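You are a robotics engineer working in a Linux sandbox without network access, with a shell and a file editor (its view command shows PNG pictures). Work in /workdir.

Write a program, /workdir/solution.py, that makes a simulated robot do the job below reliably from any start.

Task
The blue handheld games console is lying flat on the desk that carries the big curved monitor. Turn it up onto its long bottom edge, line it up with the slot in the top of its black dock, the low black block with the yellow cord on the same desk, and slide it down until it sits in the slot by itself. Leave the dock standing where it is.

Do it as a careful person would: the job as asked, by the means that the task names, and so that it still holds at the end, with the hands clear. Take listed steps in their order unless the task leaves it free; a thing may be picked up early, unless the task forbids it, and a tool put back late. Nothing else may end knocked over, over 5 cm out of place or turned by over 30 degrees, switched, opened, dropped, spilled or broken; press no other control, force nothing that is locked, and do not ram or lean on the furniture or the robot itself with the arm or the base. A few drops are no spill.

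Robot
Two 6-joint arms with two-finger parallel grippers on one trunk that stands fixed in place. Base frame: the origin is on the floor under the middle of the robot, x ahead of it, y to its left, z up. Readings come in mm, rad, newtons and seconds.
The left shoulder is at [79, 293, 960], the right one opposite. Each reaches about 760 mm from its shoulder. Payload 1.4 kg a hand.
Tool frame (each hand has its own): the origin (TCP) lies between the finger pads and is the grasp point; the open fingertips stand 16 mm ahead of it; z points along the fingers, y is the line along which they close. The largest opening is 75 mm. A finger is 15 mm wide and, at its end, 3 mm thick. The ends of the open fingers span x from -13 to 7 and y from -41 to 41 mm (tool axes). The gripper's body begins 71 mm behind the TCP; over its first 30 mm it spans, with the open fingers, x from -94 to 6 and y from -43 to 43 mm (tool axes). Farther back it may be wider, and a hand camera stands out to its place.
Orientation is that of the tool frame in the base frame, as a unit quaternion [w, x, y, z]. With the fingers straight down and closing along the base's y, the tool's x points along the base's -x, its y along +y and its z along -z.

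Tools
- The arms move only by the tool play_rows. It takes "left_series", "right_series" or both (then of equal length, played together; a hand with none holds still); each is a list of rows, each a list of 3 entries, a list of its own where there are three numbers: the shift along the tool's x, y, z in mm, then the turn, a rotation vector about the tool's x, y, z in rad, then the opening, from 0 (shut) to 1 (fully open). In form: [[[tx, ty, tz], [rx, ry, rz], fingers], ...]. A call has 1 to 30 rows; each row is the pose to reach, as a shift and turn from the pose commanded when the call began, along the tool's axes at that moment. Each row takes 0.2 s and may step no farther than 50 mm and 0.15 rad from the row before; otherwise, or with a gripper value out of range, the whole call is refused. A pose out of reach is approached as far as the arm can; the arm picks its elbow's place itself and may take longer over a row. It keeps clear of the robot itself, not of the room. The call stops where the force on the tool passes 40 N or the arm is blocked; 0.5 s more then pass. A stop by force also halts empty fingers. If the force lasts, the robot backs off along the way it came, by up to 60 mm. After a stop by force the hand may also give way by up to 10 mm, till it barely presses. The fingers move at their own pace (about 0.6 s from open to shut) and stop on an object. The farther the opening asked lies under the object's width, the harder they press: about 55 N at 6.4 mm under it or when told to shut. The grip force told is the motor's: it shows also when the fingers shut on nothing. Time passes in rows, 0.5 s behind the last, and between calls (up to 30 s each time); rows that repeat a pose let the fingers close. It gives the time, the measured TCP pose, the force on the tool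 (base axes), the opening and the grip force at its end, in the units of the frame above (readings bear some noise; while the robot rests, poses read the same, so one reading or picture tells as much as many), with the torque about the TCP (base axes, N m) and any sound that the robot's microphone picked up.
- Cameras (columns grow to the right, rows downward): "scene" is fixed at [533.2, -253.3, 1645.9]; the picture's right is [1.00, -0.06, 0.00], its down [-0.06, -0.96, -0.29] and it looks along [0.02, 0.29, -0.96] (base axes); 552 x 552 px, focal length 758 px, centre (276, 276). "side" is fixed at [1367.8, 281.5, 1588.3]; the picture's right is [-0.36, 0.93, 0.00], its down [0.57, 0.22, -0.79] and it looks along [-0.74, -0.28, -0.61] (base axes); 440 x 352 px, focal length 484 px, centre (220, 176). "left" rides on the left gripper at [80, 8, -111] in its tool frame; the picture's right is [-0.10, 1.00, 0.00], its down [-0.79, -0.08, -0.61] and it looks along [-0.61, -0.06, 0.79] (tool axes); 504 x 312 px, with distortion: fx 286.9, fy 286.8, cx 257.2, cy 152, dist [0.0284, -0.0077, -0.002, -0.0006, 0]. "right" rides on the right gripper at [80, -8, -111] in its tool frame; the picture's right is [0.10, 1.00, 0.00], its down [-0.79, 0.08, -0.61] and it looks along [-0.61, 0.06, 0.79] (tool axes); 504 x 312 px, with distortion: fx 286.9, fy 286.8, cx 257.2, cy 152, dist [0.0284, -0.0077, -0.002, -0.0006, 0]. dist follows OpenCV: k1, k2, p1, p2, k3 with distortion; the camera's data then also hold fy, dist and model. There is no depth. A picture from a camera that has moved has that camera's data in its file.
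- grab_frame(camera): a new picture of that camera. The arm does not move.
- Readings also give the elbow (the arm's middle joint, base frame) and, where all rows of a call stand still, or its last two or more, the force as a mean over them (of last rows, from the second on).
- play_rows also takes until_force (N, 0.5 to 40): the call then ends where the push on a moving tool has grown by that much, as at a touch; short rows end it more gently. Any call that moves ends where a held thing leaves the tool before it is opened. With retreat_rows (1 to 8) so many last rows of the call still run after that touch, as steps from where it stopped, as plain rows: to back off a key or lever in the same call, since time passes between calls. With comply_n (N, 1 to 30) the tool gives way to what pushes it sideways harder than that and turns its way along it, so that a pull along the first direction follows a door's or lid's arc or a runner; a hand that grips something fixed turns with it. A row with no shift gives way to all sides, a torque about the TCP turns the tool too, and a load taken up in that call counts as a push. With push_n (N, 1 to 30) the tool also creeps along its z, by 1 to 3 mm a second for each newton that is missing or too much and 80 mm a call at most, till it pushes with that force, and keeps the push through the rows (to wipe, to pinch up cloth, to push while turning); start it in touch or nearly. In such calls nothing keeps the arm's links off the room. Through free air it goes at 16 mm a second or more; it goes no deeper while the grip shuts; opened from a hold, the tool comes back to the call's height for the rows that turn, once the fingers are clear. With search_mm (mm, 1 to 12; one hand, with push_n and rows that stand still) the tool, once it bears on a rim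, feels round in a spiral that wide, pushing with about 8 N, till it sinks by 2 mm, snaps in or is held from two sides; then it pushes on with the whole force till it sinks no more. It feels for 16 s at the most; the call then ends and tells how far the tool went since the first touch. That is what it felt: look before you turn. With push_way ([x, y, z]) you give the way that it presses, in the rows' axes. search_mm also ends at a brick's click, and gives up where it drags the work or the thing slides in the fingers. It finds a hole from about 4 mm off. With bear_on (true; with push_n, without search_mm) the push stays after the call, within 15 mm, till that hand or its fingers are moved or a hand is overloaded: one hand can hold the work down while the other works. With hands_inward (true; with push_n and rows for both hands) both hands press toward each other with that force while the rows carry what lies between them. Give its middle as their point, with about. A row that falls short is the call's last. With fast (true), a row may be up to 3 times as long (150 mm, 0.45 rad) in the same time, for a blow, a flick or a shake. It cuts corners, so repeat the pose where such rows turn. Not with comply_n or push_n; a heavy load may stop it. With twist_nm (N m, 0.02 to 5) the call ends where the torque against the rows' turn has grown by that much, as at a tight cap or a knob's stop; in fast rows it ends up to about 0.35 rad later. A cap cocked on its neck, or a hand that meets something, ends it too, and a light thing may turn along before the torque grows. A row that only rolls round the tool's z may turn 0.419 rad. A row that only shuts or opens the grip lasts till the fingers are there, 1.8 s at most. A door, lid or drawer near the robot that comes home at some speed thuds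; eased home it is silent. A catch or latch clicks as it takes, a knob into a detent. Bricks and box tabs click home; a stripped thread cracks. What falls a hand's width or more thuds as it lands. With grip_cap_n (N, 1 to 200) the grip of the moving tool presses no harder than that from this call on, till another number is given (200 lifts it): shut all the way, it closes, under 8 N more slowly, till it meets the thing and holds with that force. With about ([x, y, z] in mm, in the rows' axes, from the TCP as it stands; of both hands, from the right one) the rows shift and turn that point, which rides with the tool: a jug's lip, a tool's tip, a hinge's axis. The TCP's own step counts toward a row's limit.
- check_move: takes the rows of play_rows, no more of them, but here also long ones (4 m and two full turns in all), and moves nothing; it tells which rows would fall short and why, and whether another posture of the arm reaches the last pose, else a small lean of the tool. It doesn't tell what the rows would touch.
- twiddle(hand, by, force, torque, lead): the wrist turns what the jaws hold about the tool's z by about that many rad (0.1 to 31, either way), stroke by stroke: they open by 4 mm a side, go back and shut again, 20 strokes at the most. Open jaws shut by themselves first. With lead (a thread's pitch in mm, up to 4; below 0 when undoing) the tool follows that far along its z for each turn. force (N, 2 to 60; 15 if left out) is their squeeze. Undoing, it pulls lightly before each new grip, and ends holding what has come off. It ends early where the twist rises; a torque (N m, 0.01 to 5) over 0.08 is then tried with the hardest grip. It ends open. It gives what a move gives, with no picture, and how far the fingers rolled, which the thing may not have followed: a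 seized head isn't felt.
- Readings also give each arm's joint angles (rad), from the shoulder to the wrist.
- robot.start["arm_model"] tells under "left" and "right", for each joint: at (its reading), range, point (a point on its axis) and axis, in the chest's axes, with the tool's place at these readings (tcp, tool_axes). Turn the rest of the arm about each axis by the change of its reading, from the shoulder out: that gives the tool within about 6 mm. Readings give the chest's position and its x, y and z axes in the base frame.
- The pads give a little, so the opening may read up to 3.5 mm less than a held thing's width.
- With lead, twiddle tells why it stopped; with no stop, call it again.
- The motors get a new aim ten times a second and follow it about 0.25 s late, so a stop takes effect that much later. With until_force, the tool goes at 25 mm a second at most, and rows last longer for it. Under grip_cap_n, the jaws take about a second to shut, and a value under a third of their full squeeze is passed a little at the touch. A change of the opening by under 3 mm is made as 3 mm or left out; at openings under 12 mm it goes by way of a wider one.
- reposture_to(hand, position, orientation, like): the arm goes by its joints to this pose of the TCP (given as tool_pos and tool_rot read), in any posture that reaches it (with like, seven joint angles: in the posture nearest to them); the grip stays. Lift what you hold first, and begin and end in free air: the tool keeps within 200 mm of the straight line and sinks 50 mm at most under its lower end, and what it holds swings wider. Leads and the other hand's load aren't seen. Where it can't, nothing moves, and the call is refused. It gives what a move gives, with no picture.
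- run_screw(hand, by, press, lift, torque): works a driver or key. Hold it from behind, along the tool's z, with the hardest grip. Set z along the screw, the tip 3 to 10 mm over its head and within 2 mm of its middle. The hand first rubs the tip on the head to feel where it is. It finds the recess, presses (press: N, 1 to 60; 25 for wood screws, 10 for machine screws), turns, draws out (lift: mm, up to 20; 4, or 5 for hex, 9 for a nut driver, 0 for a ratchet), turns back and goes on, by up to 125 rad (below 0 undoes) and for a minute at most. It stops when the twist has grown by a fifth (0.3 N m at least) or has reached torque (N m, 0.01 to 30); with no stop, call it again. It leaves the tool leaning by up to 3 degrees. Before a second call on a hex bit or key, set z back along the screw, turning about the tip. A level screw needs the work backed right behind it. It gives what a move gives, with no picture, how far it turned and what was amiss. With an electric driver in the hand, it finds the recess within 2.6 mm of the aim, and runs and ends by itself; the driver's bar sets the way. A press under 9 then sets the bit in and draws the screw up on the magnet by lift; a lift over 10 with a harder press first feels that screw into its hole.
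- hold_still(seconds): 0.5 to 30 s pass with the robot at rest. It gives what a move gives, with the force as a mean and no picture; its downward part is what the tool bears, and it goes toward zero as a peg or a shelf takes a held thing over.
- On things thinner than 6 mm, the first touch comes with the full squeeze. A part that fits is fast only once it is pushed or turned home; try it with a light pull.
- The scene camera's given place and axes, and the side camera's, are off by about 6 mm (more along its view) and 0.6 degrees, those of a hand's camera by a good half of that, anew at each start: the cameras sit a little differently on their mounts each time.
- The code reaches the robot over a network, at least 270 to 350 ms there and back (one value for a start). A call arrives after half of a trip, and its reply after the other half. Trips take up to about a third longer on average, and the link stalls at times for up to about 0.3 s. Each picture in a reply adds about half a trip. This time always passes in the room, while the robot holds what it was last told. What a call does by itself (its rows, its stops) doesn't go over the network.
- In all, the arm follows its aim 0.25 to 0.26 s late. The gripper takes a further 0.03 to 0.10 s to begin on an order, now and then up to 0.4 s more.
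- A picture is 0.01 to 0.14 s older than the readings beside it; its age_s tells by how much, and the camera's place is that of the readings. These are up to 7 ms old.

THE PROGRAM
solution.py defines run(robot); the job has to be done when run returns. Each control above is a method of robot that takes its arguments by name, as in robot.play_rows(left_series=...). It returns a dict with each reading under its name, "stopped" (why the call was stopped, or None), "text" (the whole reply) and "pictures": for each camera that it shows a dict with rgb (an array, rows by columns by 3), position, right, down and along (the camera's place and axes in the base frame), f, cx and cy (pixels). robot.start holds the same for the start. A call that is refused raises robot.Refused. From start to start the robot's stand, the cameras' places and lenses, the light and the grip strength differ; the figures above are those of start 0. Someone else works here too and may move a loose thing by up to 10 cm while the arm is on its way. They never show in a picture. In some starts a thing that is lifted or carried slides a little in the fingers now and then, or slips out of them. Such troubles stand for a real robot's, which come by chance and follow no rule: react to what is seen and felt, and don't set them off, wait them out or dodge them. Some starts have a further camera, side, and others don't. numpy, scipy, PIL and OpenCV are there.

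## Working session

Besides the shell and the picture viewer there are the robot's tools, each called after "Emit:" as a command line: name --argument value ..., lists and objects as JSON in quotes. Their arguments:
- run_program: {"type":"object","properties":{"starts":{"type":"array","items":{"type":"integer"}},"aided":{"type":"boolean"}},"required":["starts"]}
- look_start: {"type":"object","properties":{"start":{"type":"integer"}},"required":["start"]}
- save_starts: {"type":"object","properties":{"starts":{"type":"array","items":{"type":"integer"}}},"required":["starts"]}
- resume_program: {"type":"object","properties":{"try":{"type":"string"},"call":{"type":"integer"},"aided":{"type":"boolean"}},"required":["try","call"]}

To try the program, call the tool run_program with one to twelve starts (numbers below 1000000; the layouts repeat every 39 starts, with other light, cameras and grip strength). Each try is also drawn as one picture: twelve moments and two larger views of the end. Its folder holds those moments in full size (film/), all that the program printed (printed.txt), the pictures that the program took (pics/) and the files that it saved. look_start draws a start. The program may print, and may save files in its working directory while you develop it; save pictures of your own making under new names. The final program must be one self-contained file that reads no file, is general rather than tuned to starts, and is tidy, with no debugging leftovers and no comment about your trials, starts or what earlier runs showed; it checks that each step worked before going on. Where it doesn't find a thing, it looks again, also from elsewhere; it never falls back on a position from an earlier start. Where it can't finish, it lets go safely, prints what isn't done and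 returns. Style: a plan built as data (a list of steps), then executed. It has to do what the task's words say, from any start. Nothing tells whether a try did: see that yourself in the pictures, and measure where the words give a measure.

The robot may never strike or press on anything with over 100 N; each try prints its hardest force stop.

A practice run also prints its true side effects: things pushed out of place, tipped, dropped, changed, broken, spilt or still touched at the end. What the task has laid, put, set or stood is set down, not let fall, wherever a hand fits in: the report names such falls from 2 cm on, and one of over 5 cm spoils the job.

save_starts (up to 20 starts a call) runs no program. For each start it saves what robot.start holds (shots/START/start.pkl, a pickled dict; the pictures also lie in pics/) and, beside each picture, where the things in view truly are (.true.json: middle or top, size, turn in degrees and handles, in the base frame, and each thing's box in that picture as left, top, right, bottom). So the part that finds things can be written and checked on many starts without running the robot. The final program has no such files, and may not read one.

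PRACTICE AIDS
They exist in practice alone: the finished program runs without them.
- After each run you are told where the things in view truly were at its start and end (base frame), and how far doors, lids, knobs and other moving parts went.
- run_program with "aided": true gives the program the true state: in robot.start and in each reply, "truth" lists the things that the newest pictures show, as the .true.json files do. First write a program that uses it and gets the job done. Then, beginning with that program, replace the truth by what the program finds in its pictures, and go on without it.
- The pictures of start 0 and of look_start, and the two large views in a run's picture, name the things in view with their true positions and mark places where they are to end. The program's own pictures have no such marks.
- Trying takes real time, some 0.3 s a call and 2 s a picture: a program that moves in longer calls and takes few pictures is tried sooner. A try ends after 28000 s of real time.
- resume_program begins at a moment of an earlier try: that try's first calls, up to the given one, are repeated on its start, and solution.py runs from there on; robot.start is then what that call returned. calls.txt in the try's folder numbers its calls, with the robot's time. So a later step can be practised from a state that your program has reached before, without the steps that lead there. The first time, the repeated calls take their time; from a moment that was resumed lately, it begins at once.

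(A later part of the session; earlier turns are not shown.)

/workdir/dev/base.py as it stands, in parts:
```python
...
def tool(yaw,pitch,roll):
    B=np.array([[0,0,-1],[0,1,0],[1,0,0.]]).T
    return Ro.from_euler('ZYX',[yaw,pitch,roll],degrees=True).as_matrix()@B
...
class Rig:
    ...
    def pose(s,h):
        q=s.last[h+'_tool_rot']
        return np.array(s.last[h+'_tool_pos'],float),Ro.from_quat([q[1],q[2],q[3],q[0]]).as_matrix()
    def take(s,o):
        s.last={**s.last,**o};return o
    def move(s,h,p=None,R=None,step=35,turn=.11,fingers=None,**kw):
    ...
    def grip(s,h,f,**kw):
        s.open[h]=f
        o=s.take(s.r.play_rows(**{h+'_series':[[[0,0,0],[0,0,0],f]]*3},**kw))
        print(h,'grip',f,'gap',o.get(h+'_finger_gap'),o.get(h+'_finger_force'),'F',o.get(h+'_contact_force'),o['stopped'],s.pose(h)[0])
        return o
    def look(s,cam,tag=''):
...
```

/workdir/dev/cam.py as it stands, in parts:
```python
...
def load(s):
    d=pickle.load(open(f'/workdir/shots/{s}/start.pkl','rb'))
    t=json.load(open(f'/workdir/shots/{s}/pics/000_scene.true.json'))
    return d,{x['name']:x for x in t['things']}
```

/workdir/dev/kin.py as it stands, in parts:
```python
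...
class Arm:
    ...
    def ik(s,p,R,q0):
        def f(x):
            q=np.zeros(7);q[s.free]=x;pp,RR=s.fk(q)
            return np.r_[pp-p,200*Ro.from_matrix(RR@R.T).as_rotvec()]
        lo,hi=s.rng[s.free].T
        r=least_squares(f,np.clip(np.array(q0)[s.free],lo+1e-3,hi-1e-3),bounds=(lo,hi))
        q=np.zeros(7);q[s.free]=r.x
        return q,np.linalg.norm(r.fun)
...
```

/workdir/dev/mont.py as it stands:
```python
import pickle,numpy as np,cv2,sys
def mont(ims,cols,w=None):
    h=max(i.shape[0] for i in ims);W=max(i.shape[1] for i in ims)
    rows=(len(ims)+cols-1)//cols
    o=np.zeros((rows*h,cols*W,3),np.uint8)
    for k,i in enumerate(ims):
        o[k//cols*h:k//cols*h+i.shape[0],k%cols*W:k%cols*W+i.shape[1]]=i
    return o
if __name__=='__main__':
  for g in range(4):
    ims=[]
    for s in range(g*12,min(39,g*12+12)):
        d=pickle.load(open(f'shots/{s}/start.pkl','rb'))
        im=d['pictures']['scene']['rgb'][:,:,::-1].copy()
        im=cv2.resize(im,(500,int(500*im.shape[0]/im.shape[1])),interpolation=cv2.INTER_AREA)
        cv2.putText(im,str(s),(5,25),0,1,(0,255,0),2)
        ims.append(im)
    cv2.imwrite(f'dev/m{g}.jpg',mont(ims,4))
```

Emit:
run_program --starts '[27]' --aided true

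```text
start 27: the program ran to its end; ended at 22 s after 18 calls; force stops 0; side effects: none; picture: runs/003_start27/film.png
truly, at the start (base frame, mm): handheld console middle [640.0, -116.0, 729.0], turned 0.0 degrees; console dock slot top [628.0, 135.0, 732.0], turned 28.0 degrees; console dock middle [628.0, 135.0, 770.0], turned 28.0 degrees; curved monitor power button middle [719.0, 39.0, 901.0], slid to -0.0 (shut 0.0, open 2.0)
truly, at the end (base frame, mm): handheld console middle [640.0, -116.0, 729.0], turned 0.0 degrees; console dock slot top [628.0, 135.0, 732.0], turned 28.0 degrees; console dock middle [628.0, 135.0, 770.0], turned 28.0 degrees; curved monitor power button middle [719.0, 39.0, 901.0], slid to -0.0 (shut 0.0, open 2.0)
truly, parts that move: curved monitor power button slides from 0 (shut) to 2 (open) mm: -0 at the start, -0 to -0 on the way, -0 at the end
0.0, 'tilt': 90, 'foot_top_z': [720.0, 738.0]}
right move [ 470. -236.  789.] got [ 472.  -237.2  789.2] rot err [-0.14 -0.03 -0.02] F [3.0, 0.5, -0.1] T [-0.15, 0.04, -0.03] gap 75.0 0.1 stop None q [-0.218, 0.794, 0.0, 1.977, -0.113, 0.602, 0.564]
  truth  {'centre': [640.0, -116.0, 729.0], 'size': [235.0, 18.0, 92.0], 'yaw': 0.0, 'tilt': 90, 'foot_top_z': [720.0, 738.0]}
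  truth  {'centre': [640.0, -116.0, 729.0], 'size': [235.0, 18.0, 92.0], 'yaw': 0.0, 'tilt': 90, 'foot_top_z': [720.0, 738.0]}
right move [ 500. -206.  729.] got [ 499.5 -208.6  732.2] rot err [-1.16  0.71 -0.58] F [-3.1, -0.8, 4.4] T [0.0, 0.05, -0.05] gap 75.0 0.0 stop None q [-0.187, 1.461, 0.0, 1.724, -1.538, 0.314, 1.499]
right move [ 500. -206.  729.] got [ 500.8 -206.2  729.5] rot err [-1.08  0.69  0.26] F [-3.8, 0.1, 4.6] T [-0.03, -0.09, 0.0] gap 75.0 0.1 stop None q [-0.182, 1.475, 0.0, 1.698, -1.525, 0.304, 1.499]
  truth  {'centre': [640.0, -116.0, 729.0], 'size': [235.0, 18.0, 92.0], 'yaw': 0.0, 'tilt': 90, 'foot_top_z': [720.0, 738.0]}
  truth  {'centre': [640.0, -116.0, 729.0], 'size': [235.0, 18.0, 92.0], 'yaw': 0.0, 'tilt': 90, 'foot_top_z': [720.0, 738.0]}
  truth  {'centre': [640.0, -116.0, 729.0], 'size': [235.0, 18.0, 92.0], 'yaw': 0.0, 'tilt': 90, 'foot_top_z': [720.0, 738.0]}
left move [470.  24. 849.] got [471.4  25.2 855.9] rot err [-0.52 -0.29  0.75] F [-2.6, 2.3, 1.1] T [0.0, 0.09, 0.04] gap 75.0 0.1 stop None q [0.595, 0.627, 0.0, 1.543, 0.442, 1.611, 0.075]
  truth  {'centre': [640.0, -116.0, 729.0], 'size': [235.0, 18.0, 92.0], 'yaw': 0.0, 'tilt': 90, 'foot_top_z': [720.0, 738.0]}
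left move [450.  -6. 779.] got [450.8  -6.9 777.2] rot err [-0.12  0.34 -0.49] F [0.2, -0.7, 3.4] T [0.05, 0.11, 0.08] gap 75.0 0.2 stop None q [0.679, 0.716, 0.0, 2.178, -0.796, 1.621, 0.035]
  truth  {'centre': [640.0, -116.0, 729.0], 'size': [235.0, 18.0, 92.0], 'yaw': 0.0, 'tilt': 90, 'foot_top_z': [720.0, 738.0]}
left move [450.  -6. 729.] got [447.9  -5.2 739.9] rot err [ 4.56  5.99 -0.28] F [-1.2, 1.8, 4.2] T [0.06, 0.07, 0.02] gap 75.0 0.1 stop None q [0.689, 1.07, 0.0, 2.243, -1.524, 1.642, 0.012]
  truth  {'centre': [640.0, -116.0, 729.0], 'size': [235.0, 18.0, 92.0], 'yaw': 0.0, 'tilt': 90, 'foot_top_z': [720.0, 738.0]}
  truth  {'centre': [640.0, -116.0, 729.0], 'size': [235.0, 18.0, 92.0], 'yaw': 0.0, 'tilt': 90, 'foot_top_z': [720.0, 738.0]}
  truth  {'centre': [640.0, -116.0, 729.0], 'size': [235.0, 18.0, 92.0], 'yaw': 0.0, 'tilt': 90, 'foot_top_z': [720.0, 738.0]}
```

```bash
cd /workdir; ls runs/003_start27 runs/003_start27/*/ | head -80; head -c 4500 runs/003_start27/printed.txt; cat runs/003_start27/calls.txt | cut -c1-200 | head -8
```

```text
runs/003_start27:
calls.txt
film
film.png
pics
printed.txt
rec_000_right.pkl
rec_001_right.pkl
rec_002_scene.pkl
rec_003_right.pkl
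rec_004_scene.pkl
rec_005_side.pkl
rec_006_left.pkl
rec_007_left.pkl
rec_008_left.pkl
rec_009_scene.pkl
rec_010_side.pkl
solution.py

runs/003_start27/film/:
00_0s.png
01_8s.png
02_8s.png
03_8s.png
04_8s.png
05_12s.png
06_12s.png
07_18s.png
08_18s.png
09_21s.png
10_21s.png
11_22s.png

runs/003_start27/pics/:
000_left.json
000_left.png
000_right.json
000_right.png
000_scene.json
000_scene.png
000_side.json
000_side.png
002_right.json
002_right.png
005_right.json
005_right.png
006_scene.json
006_scene.png
009_right.json
009_right.png
010_scene.json
010_scene.png
011_side.json
011_side.png
013_left.json
013_left.png
016_left.json
016_left.png
018_left.json
018_left.png
019_scene.json
019_scene.png
020_side.json
020_side.png
<class 'list'> [{'name': 'handheld console', 'centre': [640.0, -116.0, 729.0], 'size': [235.0, 18.0, 92.0], 'yaw': 0.0, 'tilt': 90, 'foot_top_z': [720.0, 738.0]}, {'name': 'console dock slot', 'top': [628.0, 135.0, 732.0], 'size': [180.0, 28.0], 'yaw': 28.0}, {'name': 'console dock', 'centre': [628.0, 135.0, 770.0], 'size': [170.0, 60.0, 100.0], 'yaw': 28.0, 'tilt': 0, 'foot_top_z': [720.0, 820.0]}, {'name': 'curved monitor power button', 'centre': [719.0, 39.0, 901.0], 'handles': [[720.0, 37.0, 901.0]], 'moves': 'slides', 'axis': [-0.2, 0.98, 0.0], 'now': -0.0, 'shut_open': [0.0, 2.0]}]
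['Refused', 'start']
right move [ 470. -236.  849.] got [ 470.5 -234.6  852.4] rot err [-0.3  -0.43 -0.02] F [0.1, 0.0, 2.3] T [-0.02, 0.11, -0.07] gap 75.0 0.0 stop None q [0.007, 0.408, 0.0, 1.929, 0.394, 0.988, -0.916]
clock: 3.1
left_tool_pos: [368.2, 144.2, 923.4]
left_tool_rot: [0.004, 0.002, 1.0, 0.001]
left_contact_force: [-0.5, -0.2, -0.3]
left_ft_torque: [-0.03, 0.01, -0.01]
left_finger_gap: 75.0
left_finger_force: 0.1
left_joint angles: [0.419, 0.443, 0.0, 1.503, 1.187, 1.576, 0.415]
left_elbow: [182.1, 245.9, 1198.1]
right_tool_pos: [470.5, -234.6, 852.4]
right_tool_rot: [0.298, -0.471, 0.813, 0.167]
right_contact_force: [0.1, 0.0, 2.3]
right_ft_torque: [-0.02, 0.11, -0.07]
right_finger_gap: 75.0
right_finger_force: 0.0
right_joint angles: [0.007, 0.408, 0.0, 1.929, 0.394, 0.988, -0.916]
right_elbow: [185.1, -299.1, 1201.9]
right joints allow a turn about the tool's z of: [3.142, -1.047]
chest position: [-0.2, -0.1, 960.0]
chest axes: [[1.0, 0.0, 0.0], [0.0, 1.0, 0.0], [0.0, 0.0, 1.0]]
dict_keys(['stopped', 'text', 'clock', 'left_tool_pos', 'left_tool_rot', 'left_contact_force', 'left_ft_torque', 'left_finger_gap', 'left_finger_force', 'left_joint angles', 'left_elbow', 'right_tool_pos', 'right_tool_rot', 'right_contact_force', 'right_ft_torque', 'right_finger_gap', 'right_finger_force', 'right_joint angles', 'right_elbow', "right joints allow a turn about the tool's z of", 'chest position', 'chest axes', 'truth', 'pictures']) dict_keys([])
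  truth  {'centre': [640.0, -116.0, 729.0], 'size': [235.0, 18.0, 92.0], 'yaw': 0.0, 'tilt': 90, 'foot_top_z': [720.0, 738.0]}
right move [ 470. -236.  789.] got [ 472.  -237.2  789.2] rot err [-0.14 -0.03 -0.02] F [3.0, 0.5, -0.1] T [-0.15, 0.04, -0.03] gap 75.0 0.1 stop None q [-0.218, 0.794, 0.0, 1.977, -0.113, 0.602, 0.564]
  truth  {'centre': [640.0, -116.0, 729.0], 'size': [235.0, 18.0, 92.0], 'yaw': 0.0, 'tilt': 90, 'foot_top_z': [720.0, 738.0]}
  truth  {'centre': [640.0, -116.0, 729.0], 'size': [235.0, 18.0, 92.0], 'yaw': 0.0, 'tilt': 90, 'foot_top_z': [720.0, 738.0]}
right move [ 500. -206.  729.] got [ 499.5 -208.6  732.2] rot err [-1.16  0.71 -0.58] F [-3.1, -0.8, 4.4] T [0.0, 0.05, -0.05] gap 75.0 0.0 stop None q [-0.187, 1.461, 0.0, 1.724, -1.538, 0.314, 1.499]
right move [ 500. -206.  729.] got [ 500.8 -206.2  729.5] rot err [-1.08  0.69  0.26] F [-3.8, 0.1, 4.6] T [-0.03, -0.09, 0.0] gap 75.0 0.1 stop None q [-0.182, 1.475, 0.0, 1.698, -1.525, 0.304, 1.499]
  truth  {'centre': [640.0, -116.0, 729.0], 'size': [235.0, 18.0, 92.0], 'yaw': 0.0, 'tilt': 90, 'foot_top_z': [720.0, 738.0]}
  truth  {'centre': [640.0, -116.0, 729.0], 'size': [235.0, 18.0, 92.0], 'yaw': 0.0, 'tilt': 90, 'foot_top_z': [720.0, 738.0]}
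  truth  {'centre': [640.0, -116.0, 729.0], 'size': [235.0, 18.0, 92.0], 'yaw': 0.0, 'tilt': 90, 'foot_top_z': [720.0, 738.0]}
left move [470.  24. 849.] got [471.4  25.2 855.9] rot err [-0.52 -0.29  0.75] F [-2.6, 2.3, 1.1] T [0.0, 0.09, 0.04] gap 75.0 0.1 stop None q [0.595, 0.627, 0.0, 1.543, 0.442, 1.611, 0.075]
  truth  {'centre': [640.0, -116.0, 729.0], 'size': [235.0, 18.0, 92.0], 'yaw': 0.0, 'tilt': 90, 'foot_top_z': [720.0, 738.0]}
left move [450.  -6. 779.] got [450.8  -6.9 777.2] rot err [-0.12  0.34 -0.49] F [0.2, -0.7, 3.4] T [0.05, 0.11, 0.08] gap 75.0 0.2 stop None q [0.679, 0.716, 0.0, 2.178, -0.796, 1.621, 0.035]
  truth  {'centre': [640.0, -116.0, 729.0], 'size': [235.0, 18.0, 92.0], 'yaw': 0.0, 'tilt': 90, 'foot_top_z': [720.0, 738.0]}
left move [450.  -6. 729.] got [447.9  -5.2 739.9] rot err [ 4.56  5.99 -0.28] F [-1.2, 1.8, 4.2] T [0.06, 0.07, 0.02] gap 75.0 0.1 stop None q [0.689, 1.07, 0.0, 2.243, -1.524, 1.642, 0.012]
  truth  {'centre': [640.0, -116.0, 729.0], 'size': [235.0, 18.0, 92.0], 'yaw': 0.0, 'tilt': 90, 'foot_top_z': [720.0, 738.0]}
  truth  {'centre': [640.0, -116.0, 729.0], 'size': [235.0, 18.0, 92.0], 'yaw': 0.0, 'tilt': 90, 'foot1 3.1 s play_rows
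2 3.5 s grab_frame
3 7.5 s play_rows
4 7.9 s grab_frame
5 8.5 s grab_frame
6 10.5 s play_rows
7 11.6 s play_rows
8 12.0 s grab_frame
```

View /workdir/runs/003_start27/film.png

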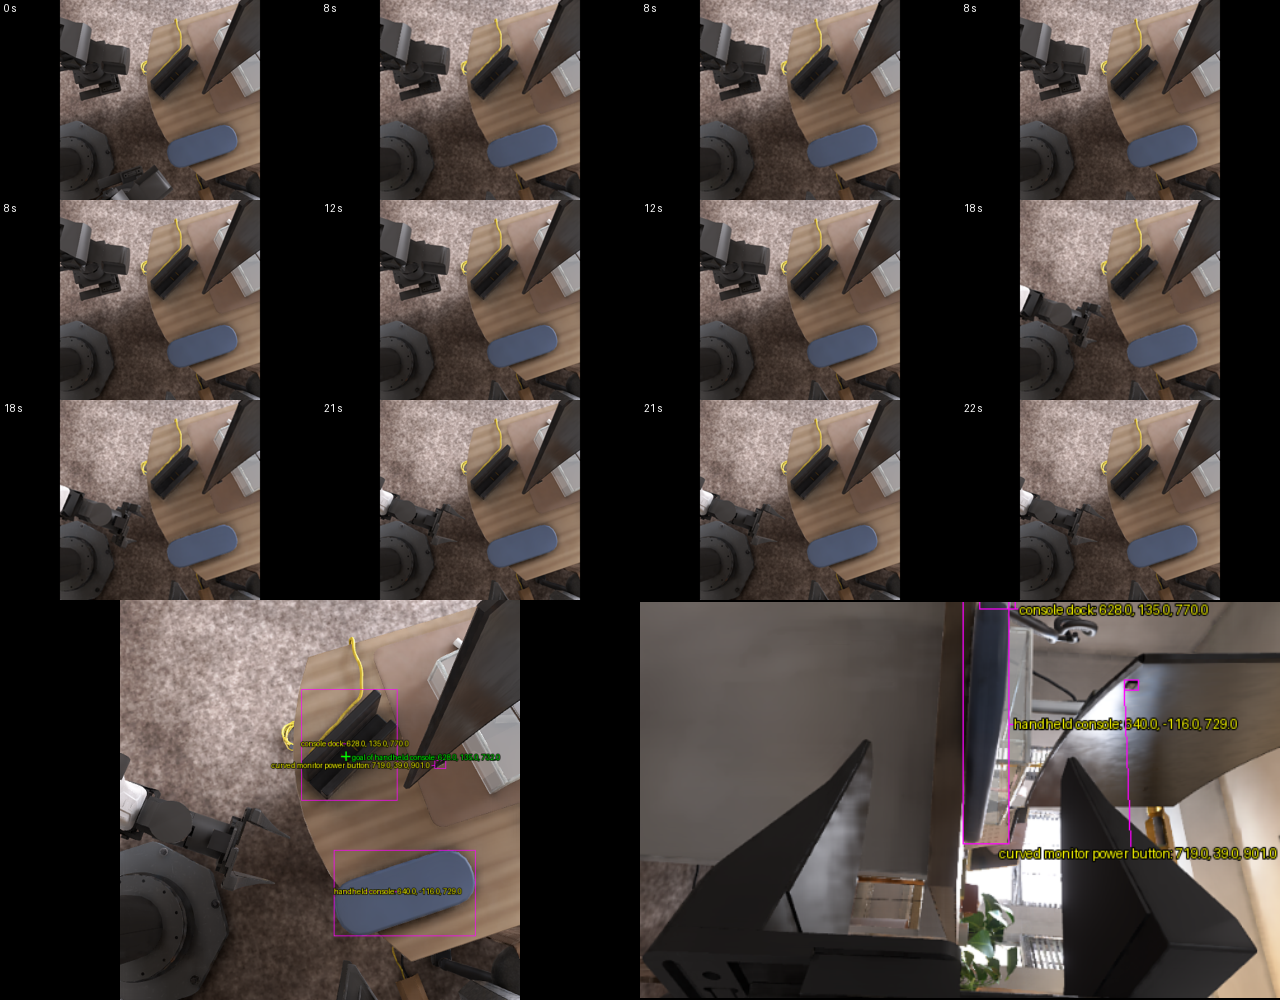

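```bash
cd /workdir; cat > dev/show.py <<'E'
import sys,glob,cv2,numpy as np
sys.path.insert(0,'/workdir/dev')
from mont import mont
# show.py out cols scale gamma files...
out,cols,sc,g=sys.argv[1],int(sys.argv[2]),float(sys.argv[3]),float(sys.argv[4])
ims=[]
for f in sys.argv[5:]:
    im=cv2.imread(f);im=(255*(im/255.)**g).astype(np.uint8)
    im=cv2.resize(im,None,fx=sc,fy=sc,interpolation=cv2.INTER_CUBIC if sc>1 else cv2.INTER_AREA)
    cv2.putText(im,f.split('/')[-1][:-4],(4,14),0,.5,(0,255,0),1);ims.append(im)
cv2.imwrite(out,mont(ims,cols))
E
R=runs/003_start27/pics; python3 dev/show.py dev/a.jpg 2 1.7 0.7 $R/002_right.png $R/005_right.png $R/009_right.png $R/013_left.png $R/016_left.png $R/018_left.png
```

```text
(no output)
```

View /workdir/dev/a.jpg

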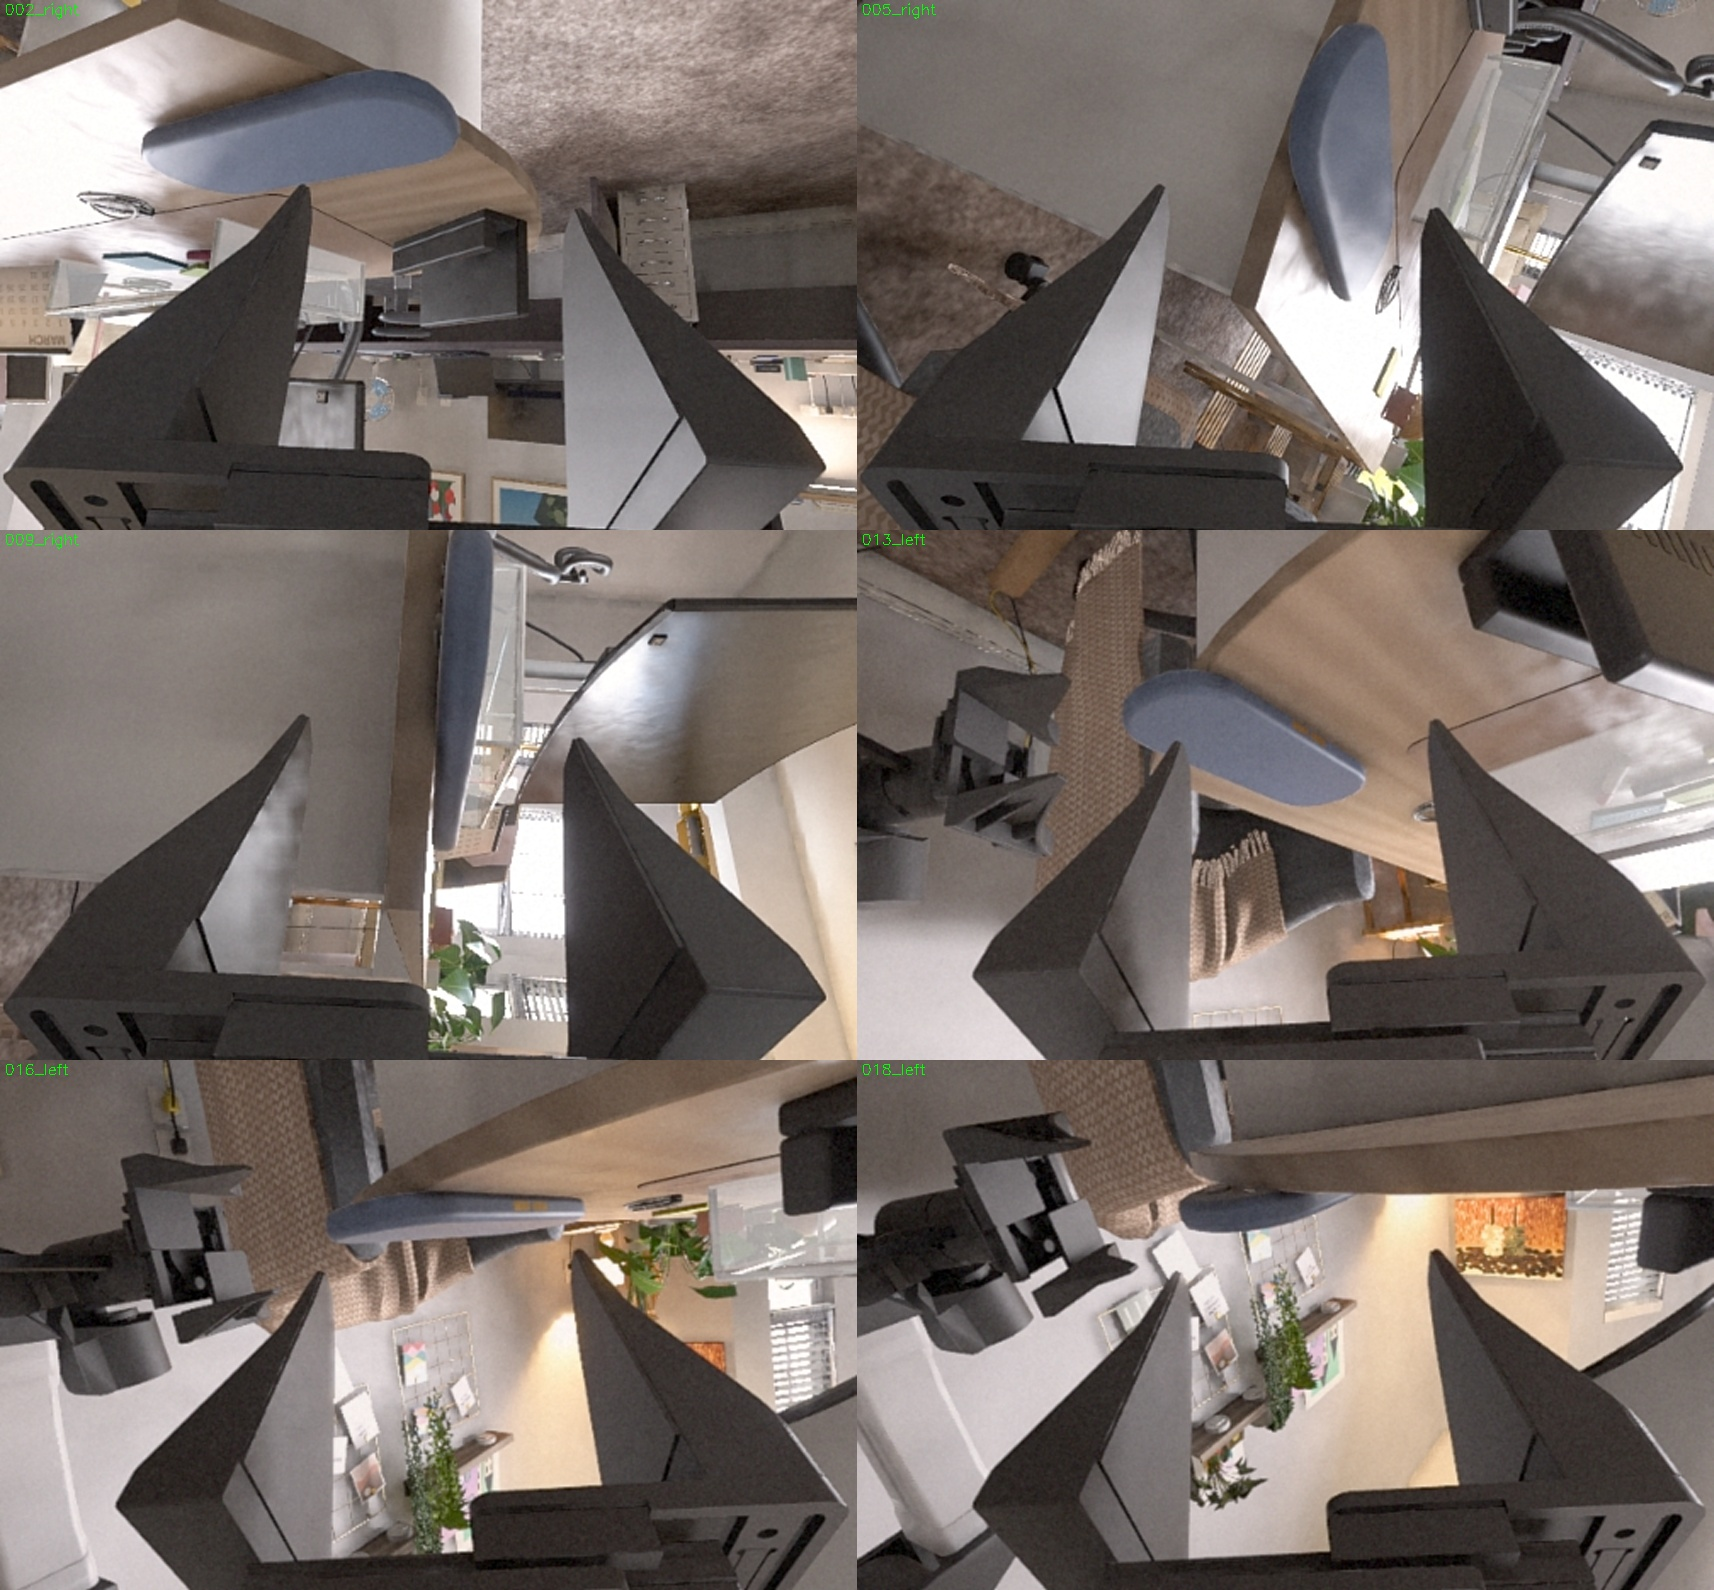

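```bash
cd /workdir; cat > dev/k3.py <<'E'
import sys;sys.path.insert(0,'dev')
from kin import *
np.set_printoptions(precision=2,suppress=True)
d=pickle.load(open('/workdir/shots/3/start.pkl','rb'))
A=Arm(d,'right')
for cx,cy in((640,-166),(640,-66),(590,-116),(640,-116)):
    dc=np.array([cx-12,cy+251,778.]);u=np.array([np.cos(.489),np.sin(.489),0])
    for pitch in (45,55,60,65,70,80):
        for dz in (0,60,110):
            q,e=A.ik(dc-104*u+[0,0,dz],tool(28,pitch,0),[.7,1,0,1.2,0,1.7,.2]);print(cx,cy,pitch,dz,q,round(e,1),end=' | ')
        print()
for cx,cy in((640,-166),(640,-66),(590,-116),(640,-116)):
  for yaw in (45,50,55,60,65,70):
    for pitch in range(0,40,1):
          q,e=A.ik(np.array([cx-104,cy,729]),tool(yaw,pitch,90),[.3,1.2,0,1.9,-1.4,1.,1.57])
          if e<1: print(cx,cy,yaw,'min pitch',pitch,q);break
E
time python3 dev/k3.py
cat > dev/e1.py <<'E'
def run(robot):
    g=Rig(robot)
    c=np.array([640,-116,729.])
    g.move('left',[380,150,900],tool(0,75,0))
    R=tool(60,2,90);z=R[:,2]
    tcp=c+[-105,0,0]
    g.move('right',tcp-110*z+[0,0,60],tool(60,30,60))
    g.move('right',tcp-70*z,R);g.move('right',tcp-70*z,R)
    g.look('right');g.look('scene')
    g.move('right',tcp,R,step=10);g.move('right',tcp,R)
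    g.look('right');g.look('scene')
    g.grip('right',0)
    g.look('right');g.look('scene')
    p,R=g.pose('right')
    g.move('right',p+[0,0,40],R,step=8)
    g.look('right');g.look('scene')
    print(g.take(robot.hold_still(seconds=3))['right_contact_force'])
    g.look('scene')
    g.move('right',p+[0,0,75],R,step=8)
    for a in (30,30,30):
        p,R=g.pose('right')
        g.move('right',p,Ro.from_euler('x',-a,degrees=True).as_matrix()@R,turn=.06)
        g.look('scene')
    g.look('right')
    print(g.take(robot.hold_still(seconds=5))['right_contact_force'])
    g.look('scene');g.look('left');g.look('side')
E
cat dev/base.py dev/e1.py > solution.py
```

```text
640 -166 45 0 [ 0.64  0.94  0.    1.44 -0.02  1.68  0.11] 0.0 | 640 -166 45 60 [0.64 0.82 0.   1.4  0.14 1.68 0.11] 0.0 | 640 -166 45 110 [0.64 0.75 0.   1.31 0.3  1.68 0.11] 0.0 | 
640 -166 55 0 [0.63 1.04 0.   1.15 0.34 1.65 0.12] 0.0 | 640 -166 55 60 [0.63 0.95 0.   1.07 0.51 1.65 0.12] 0.0 | 640 -166 55 110 [0.63 0.92 0.   0.93 0.68 1.65 0.12] 0.0 | 
640 -166 60 0 [0.63 1.12 0.   0.95 0.55 1.64 0.12] 0.0 | 640 -166 60 60 [0.63 1.06 0.   0.84 0.73 1.64 0.12] 0.0 | 640 -166 60 110 [0.63 1.07 0.   0.62 0.93 1.64 0.12] 0.0 | 
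640 -166 65 0 [0.62 1.25 0.   0.67 0.79 1.63 0.12] 0.0 | 640 -166 65 60 [0.62 1.27 0.   0.4  1.04 1.63 0.12] 0.0 | 640 -166 65 110 [0.62 1.25 0.   0.24 1.19 1.63 0.12] 7.4 | 
640 -166 70 0 [0.62 1.46 0.   0.24 1.07 1.61 0.12] 6.0 | 640 -166 70 60 [0.62 1.35 0.   0.24 1.16 1.61 0.12] 12.3 | 640 -166 70 110 [0.62 1.25 0.   0.24 1.22 1.61 0.12] 20.8 | 
640 -166 80 0 [0.61 1.46 0.   0.24 1.14 1.59 0.12] 32.8 | 640 -166 80 60 [0.61 1.35 0.   0.24 1.23 1.59 0.12] 39.1 | 640 -166 80 110 [0.61 1.26 0.   0.24 1.29 1.59 0.12] 47.6 | 
640 -66 45 0 [0.78 1.23 0.   0.86 0.29 1.78 0.21] 0.0 | 640 -66 45 60 [0.78 1.15 0.   0.78 0.45 1.78 0.21] 0.0 | 640 -66 45 110 [0.78 1.14 0.   0.59 0.64 1.78 0.21] 0.0 | 
640 -66 55 0 [0.77 1.5  0.   0.24 0.78 1.73 0.23] 8.2 | 640 -66 55 60 [0.77 1.39 0.   0.24 0.87 1.73 0.22] 13.2 | 640 -66 55 110 [0.77 1.3  0.   0.24 0.93 1.73 0.22] 20.5 | 
640 -66 60 0 [0.76 1.49 0.   0.24 0.82 1.7  0.23] 20.9 | 640 -66 60 60 [0.76 1.38 0.   0.24 0.91 1.7  0.23] 26.0 | 640 -66 60 110 [0.76 1.29 0.   0.24 0.97 1.7  0.23] 33.4 | 
640 -66 65 0 [0.75 1.49 0.   0.24 0.86 1.68 0.23] 33.7 | 640 -66 65 60 [0.75 1.38 0.   0.24 0.95 1.68 0.23] 39.0 | 640 -66 65 110 [0.75 1.29 0.   0.24 1.01 1.68 0.23] 46.4 | 
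640 -66 70 0 [0.75 1.48 0.   0.24 0.9  1.66 0.24] 46.5 | 640 -66 70 60 [0.75 1.38 0.   0.24 0.99 1.66 0.24] 52.0 | 640 -66 70 110 [0.75 1.29 0.   0.24 1.04 1.66 0.23] 59.5 | 
640 -66 80 0 [0.74 1.48 0.   0.24 0.98 1.61 0.24] 72.5 | 640 -66 80 60 [0.74 1.37 0.   0.24 1.06 1.61 0.24] 78.1 | 640 -66 80 110 [0.74 1.29 0.   0.24 1.11 1.61 0.24] 85.6 | 
590 -116 45 0 [ 0.78  0.92  0.    1.48 -0.02  1.77  0.21] 0.0 | 590 -116 45 60 [0.78 0.8  0.   1.43 0.15 1.77 0.21] 0.0 | 590 -116 45 110 [0.78 0.73 0.   1.34 0.3  1.77 0.21] 0.0 | 
590 -116 55 0 [0.76 1.01 0.   1.2  0.34 1.73 0.23] 0.0 | 590 -116 55 60 [0.76 0.93 0.   1.12 0.51 1.73 0.23] 0.0 | 590 -116 55 110 [0.76 0.89 0.   0.99 0.67 1.73 0.23] 0.0 | 
590 -116 60 0 [0.76 1.09 0.   1.01 0.53 1.7  0.23] 0.0 | 590 -116 60 60 [0.76 1.02 0.   0.91 0.71 1.7  0.23] 0.0 | 590 -116 60 110 [0.76 1.01 0.   0.72 0.9  1.7  0.23] 0.0 | 
590 -116 65 0 [0.75 1.2  0.   0.77 0.75 1.68 0.24] 0.0 | 590 -116 65 60 [0.75 1.17 0.   0.59 0.96 1.68 0.24] 0.0 | 590 -116 65 110 [0.75 1.25 0.   0.24 1.21 1.68 0.24] 3.6 | 
590 -116 70 0 [0.74 1.46 0.   0.24 1.1  1.66 0.24] 1.7 | 590 -116 70 60 [0.74 1.34 0.   0.24 1.19 1.66 0.24] 8.1 | 590 -116 70 110 [0.74 1.25 0.   0.24 1.25 1.66 0.24] 16.7 | 
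590 -116 80 0 [0.73 1.46 0.   0.24 1.17 1.61 0.24] 27.8 | 590 -116 80 60 [0.73 1.35 0.   0.24 1.25 1.61 0.24] 34.3 | 590 -116 80 110 [0.73 1.25 0.   0.24 1.31 1.61 0.24] 42.8 | 
640 -116 45 0 [0.71 1.06 0.   1.21 0.11 1.73 0.16] 0.0 | 640 -116 45 60 [0.71 0.95 0.   1.15 0.26 1.73 0.16] 0.0 | 640 -116 45 110 [0.71 0.9  0.   1.05 0.42 1.73 0.16] 0.0 | 
640 -116 55 0 [0.7  1.21 0.   0.82 0.52 1.69 0.18] 0.0 | 640 -116 55 60 [0.7  1.15 0.   0.69 0.7  1.69 0.18] 0.0 | 640 -116 55 110 [0.7  1.23 0.   0.34 0.98 1.69 0.18] 0.0 | 
640 -116 60 0 [0.7  1.4  0.   0.39 0.83 1.67 0.18] 0.0 | 640 -116 60 60 [0.7  1.36 0.   0.24 1.   1.67 0.18] 4.9 | 640 -116 60 110 [0.7  1.27 0.   0.24 1.06 1.67 0.18] 12.8 | 
640 -116 65 0 [0.69 1.47 0.   0.24 0.95 1.66 0.18] 12.2 | 640 -116 65 60 [0.69 1.36 0.   0.24 1.04 1.66 0.18] 18.1 | 640 -116 65 110 [0.69 1.27 0.   0.24 1.1  1.66 0.18] 26.1 | 
640 -116 70 0 [0.69 1.47 0.   0.24 0.99 1.64 0.18] 25.3 | 640 -116 70 60 [0.69 1.36 0.   0.24 1.08 1.64 0.18] 31.3 | 640 -116 70 110 [0.69 1.27 0.   0.24 1.14 1.64 0.18] 39.3 | 
640 -116 80 0 [0.68 1.47 0.   0.24 1.06 1.6  0.19] 51.8 | 640 -116 80 60 [0.68 1.36 0.   0.24 1.15 1.6  0.19] 57.8 | 640 -116 80 110 [0.68 1.27 0.   0.24 1.2  1.6  0.19] 65.8 | 
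640 -166 45 min pitch 5 [-0.04  1.41  0.    1.83 -1.54  0.75  1.48]
640 -166 50 min pitch 3 [-0.05  1.45  0.    1.74 -1.53  0.65  1.5 ]
640 -166 55 min pitch 1 [-0.07  1.5   0.    1.64 -1.54  0.55  1.54]
640 -166 60 min pitch 0 [-0.07  1.53  0.    1.55 -1.51  0.45  1.57]
640 -166 65 min pitch 0 [-0.08  1.55  0.    1.47 -1.45  0.36  1.57]
640 -166 70 min pitch 0 [-0.08  1.58  0.    1.38 -1.39  0.27  1.57]
640 -66 45 min pitch 5 [ 0.22  1.42  0.    1.78 -1.53  1.    1.52]
640 -66 50 min pitch 3 [ 0.19  1.46  0.    1.7  -1.53  0.89  1.53]
640 -66 55 min pitch 1 [ 0.17  1.51  0.    1.61 -1.52  0.78  1.55]
640 -66 60 min pitch 0 [ 0.16  1.54  0.    1.53 -1.5   0.68  1.57]
640 -66 65 min pitch 0 [ 0.14  1.56  0.    1.45 -1.44  0.58  1.57]
640 -66 70 min pitch 0 [ 0.14  1.58  0.    1.37 -1.37  0.48  1.57]
590 -116 45 min pitch 13 [ 0.11  1.26  0.    2.11 -1.52  0.92  1.39]
590 -116 50 min pitch 10 [ 0.09  1.31  0.    2.04 -1.53  0.8   1.4 ]
590 -116 55 min pitch 8 [ 0.07  1.34  0.    1.96 -1.51  0.69  1.4 ]
590 -116 60 min pitch 5 [ 0.05  1.4   0.    1.87 -1.54  0.58  1.44]
590 -116 65 min pitch 3 [ 0.04  1.44  0.    1.78 -1.53  0.48  1.47]
590 -116 70 min pitch 1 [ 0.03  1.48  0.    1.68 -1.54  0.38  1.52]
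640 -116 45 min pitch 6 [ 0.09  1.4   0.    1.83 -1.52  0.88  1.48]
640 -116 50 min pitch 3 [ 0.07  1.45  0.    1.74 -1.54  0.77  1.51]
640 -116 55 min pitch 1 [ 0.05  1.5   0.    1.64 -1.54  0.66  1.54]
640 -116 60 min pitch 0 [ 0.04  1.53  0.    1.55 -1.52  0.57  1.57]
640 -116 65 min pitch 0 [ 0.03  1.55  0.    1.48 -1.46  0.47  1.57]
640 -116 70 min pitch 0 [ 0.03  1.57  0.    1.39 -1.39  0.38  1.57]
real	0m3.041s
user	0m3.083s
sys	0m0.072s
```

Emit:
run_program --starts '[27]' --aided true

```text
start 27: the program ran to its end; ended at 48 s after 30 calls; force stops 1, the hardest at 40 N; side effects: handheld is still touched; picture: runs/004_start27/film.png
truly, at the start (base frame, mm): handheld console middle [640.0, -116.0, 729.0], turned 0.0 degrees; console dock slot top [628.0, 135.0, 732.0], turned 28.0 degrees; console dock middle [628.0, 135.0, 770.0], turned 28.0 degrees; curved monitor power button middle [719.0, 39.0, 901.0], slid to -0.0 (shut 0.0, open 2.0)
truly, at the end (base frame, mm): handheld console middle [692.0, -75.0, 769.0], turned -3.0 degrees; console dock slot top [628.0, 135.0, 732.0], turned 28.0 degrees; curved monitor power button middle [719.0, 39.0, 901.0], slid to -0.0 (shut 0.0, open 2.0); console dock middle [628.0, 135.0, 770.0], turned 28.0 degrees; coiled earphone lead middle [900.0, -70.0, 724.0], turned 117.0 degrees; round marker middle [941.0, 100.0, 729.0], turned -15.0 degrees; round marker middle [901.0, 225.0, 729.0], turned -60.0 degrees
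truly, parts that move: curved monitor power button slides from 0 (shut) to 2 (open) mm: -0 at the start, -0 to -0 on the way, -0 at the end
 [720.0, 738.0]}
right move [ 536.7 -115.9  770.5] got [ 540.4 -116.7  735.3] rot err [-2.04  3.09 -4.2 ] F [10.1, 4.7, -17.4] T [1.14, -0.87, 0.56] gap 37.2 52.5 stop None q [0.051, 1.414, 0.0, 1.686, -1.386, 0.653, 1.482]
  truth  {'centre': [643.0, -116.0, 729.0], 'size': [235.0, 18.0, 92.0], 'yaw': -1.0, 'tilt': 90, 'foot_top_z': [720.0, 738.0]}
  truth  {'centre': [643.0, -116.0, 729.0], 'size': [235.0, 18.0, 92.0], 'yaw': -1.0, 'tilt': 90, 'foot_top_z': [720.0, 738.0]}
[11.3, 4.0, -16.5]
  truth  {'centre': [643.0, -116.0, 729.0], 'size': [235.0, 18.0, 92.0], 'yaw': -1.0, 'tilt': 90, 'foot_top_z': [720.0, 738.0]}
right move [ 536.7 -115.9  805.5] got [ 549.9 -118.1  736.4] rot err [-4.38  5.42 -8.62] F [2.8, 1.4, -5.4] T [-0.1, 0.04, -0.04] gap 48.2 0.1 stop stopped in row 7 (right hand): the force on the tool passed its limit at 40 N (the readings are from after the stop); the commanded pose is now the measured one q [0.061, 1.354, 0.0, 1.735, -1.304, 0.744, 1.445]
right move [ 549.9 -118.1  736.4] got [ 549.9 -108.8  736.9] rot err [ 8.17  2.92 -1.35] F [13.0, 6.9, -16.2] T [3.68, -0.45, 0.21] gap 51.1 51.8 stop None q [0.131, 1.073, 0.0, 1.841, -0.757, 0.965, 1.03]
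  truth  {'centre': [648.0, -104.0, 729.0], 'size': [235.0, 18.0, 92.0], 'yaw': -3.0, 'tilt': 90, 'foot_top_z': [720.0, 738.0]}
right move [ 549.9 -108.8  736.9] got [551.4 -91.9 738.4] rot err [13.79 -0.76 -0.38] F [14.0, -2.6, -26.3] T [7.28, -1.09, 1.2] gap 70.1 51.5 stop None q [0.237, 0.96, 0.0, 1.822, -0.503, 1.227, 0.853]
  truth  {'centre': [649.0, -86.0, 729.0], 'size': [235.0, 18.0, 92.0], 'yaw': -5.0, 'tilt': 90, 'foot_top_z': [720.0, 738.0]}
right move [551.4 -91.9 738.4] got [590.8 -69.6 815.1] rot err [ -9.5  -15.9    2.21] F [-2.4, 1.6, 11.3] T [0.33, 0.2, 0.11] gap 17.9 52.1 stop None q [0.473, 0.815, 0.0, 1.614, -0.182, 1.911, 0.457]
  truth  {'centre': [692.0, -75.0, 769.0], 'size': [235.0, 18.0, 92.0], 'yaw': -3.0, 'tilt': 8, 'foot_top_z': [719.0, 820.0]}
  truth  {'centre': [692.0, -75.0, 769.0], 'size': [235.0, 18.0, 92.0], 'yaw': -3.0, 'tilt': 8, 'foot_top_z': [719.0, 820.0]}
[-2.4, 1.1, 10.4]
  truth  {'centre': [692.0, -75.0, 769.0], 'size': [235.0, 18.0, 92.0], 'yaw': -3.0, 'tilt': 8, 'foot_top_z': [719.0, 820.0]}
  truth  {'centre': [692.0, -75.0, 769.0], 'size': [235.0, 18.0, 92.0], 'yaw': -3.0, 'tilt': 8, 'foot_top_z': [719.0, 820.0]}
  truth  {'centre': [692.0, -75.0, 769.0], 'size': [235.0, 18.0, 92.0], 'yaw': -3.0, 'tilt': 8, 'foot_top_z': [719.0, 820.0]}
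```

```bash
cd /workdir; R=runs/004_start27; grep -v truth $R/printed.txt | head -8 | cut -c1-250; ls $R/pics/*.png | xargs -n1 basename | tr '\n' ' '; python3 dev/show.py dev/a.jpg 3 1.2 0.7 $(ls $R/pics/*right.png | sed -n 2,4p) $(ls $R/pics/*scene.png | sed -n 2,4p)
```

```text
left move [380. 150. 900.] got [379.7 151.2 897.6] rot err [-0.01  0.75  0.11] F [6.6, -2.7, 0.2] T [0.02, 0.1, -0.03] gap 75.0 0.0 stop None q [0.435, 0.29, 0.0, 1.808, 0.817, 1.676, 0.424]
right move [ 480.03 -211.2   792.84] got [ 477.5 -211.1  794.3] rot err [-0.34  0.16 -0.28] F [-3.8, 1.0, 2.3] T [-0.1, 0.04, -0.02] gap 75.0 0.0 stop None q [-0.115, 0.712, 0.0, 2.023, -0.194, 0.66, 0.19]
right move [ 500.02 -176.58  731.44] got [ 505.  -177.5  734.4] rot err [-0.45 -0.07  0.34] F [-3.8, -0.3, 6.8] T [0.01, -0.02, 0.06] gap 75.0 0.1 stop None q [-0.108, 1.431, 0.0, 1.758, -1.517, 0.414, 1.473]
right move [ 500.02 -176.58  731.44] got [ 505.1 -177.5  734.5] rot err [-0.45 -0.07  0.34] F [-1.0, -0.3, 3.7] T [0.02, 0.01, 0.04] gap 75.0 0.1 stop None q [-0.108, 1.431, 0.0, 1.758, -1.517, 0.412, 1.473]
right move [ 535. -116.  729.] got [ 534.  -115.3  730.5] rot err [ 0.13 -0.73  0.17] F [-3.7, 0.0, 4.1] T [-0.05, -0.07, 0.02] gap 75.0 0.0 stop None q [0.044, 1.494, 0.0, 1.595, -1.471, 0.564, 1.52]
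right move [ 535. -116.  729.] got [ 535.6 -115.6  729.9] rot err [ 0.2  -0.16  0.26] F [-2.4, 0.5, 3.6] T [-0.03, -0.07, 0.01] gap 75.0 0.1 stop None q [0.042, 1.494, 0.0, 1.588, -1.452, 0.562, 1.52]
right grip 0 gap 36.3 52.0 F [0.0, -0.6, 0.5] None [ 536.7 -115.9  730.5]
right move [ 536.7 -115.9  770.5] got [ 540.4 -116.7  735.3] rot err [-2.04  3.09 -4.2 ] F [10.1, 4.7, -17.4] T [1.14, -0.87, 0.56] gap 37.2 52.5 stop None q [0.051, 1.414, 0.0, 1.686, -1.386, 0.653, 1.482]
000_left.png 000_right.png 000_scene.png 000_side.png 006_right.png 007_scene.png 010_right.png 011_scene.png 014_right.png 015_scene.png 017_right.png 018_scene.png 020_scene.png 024_scene.png 026_scene.png 028_scene.png 029_right.png 032_scene.png 033_left.png 034_side.png 
```

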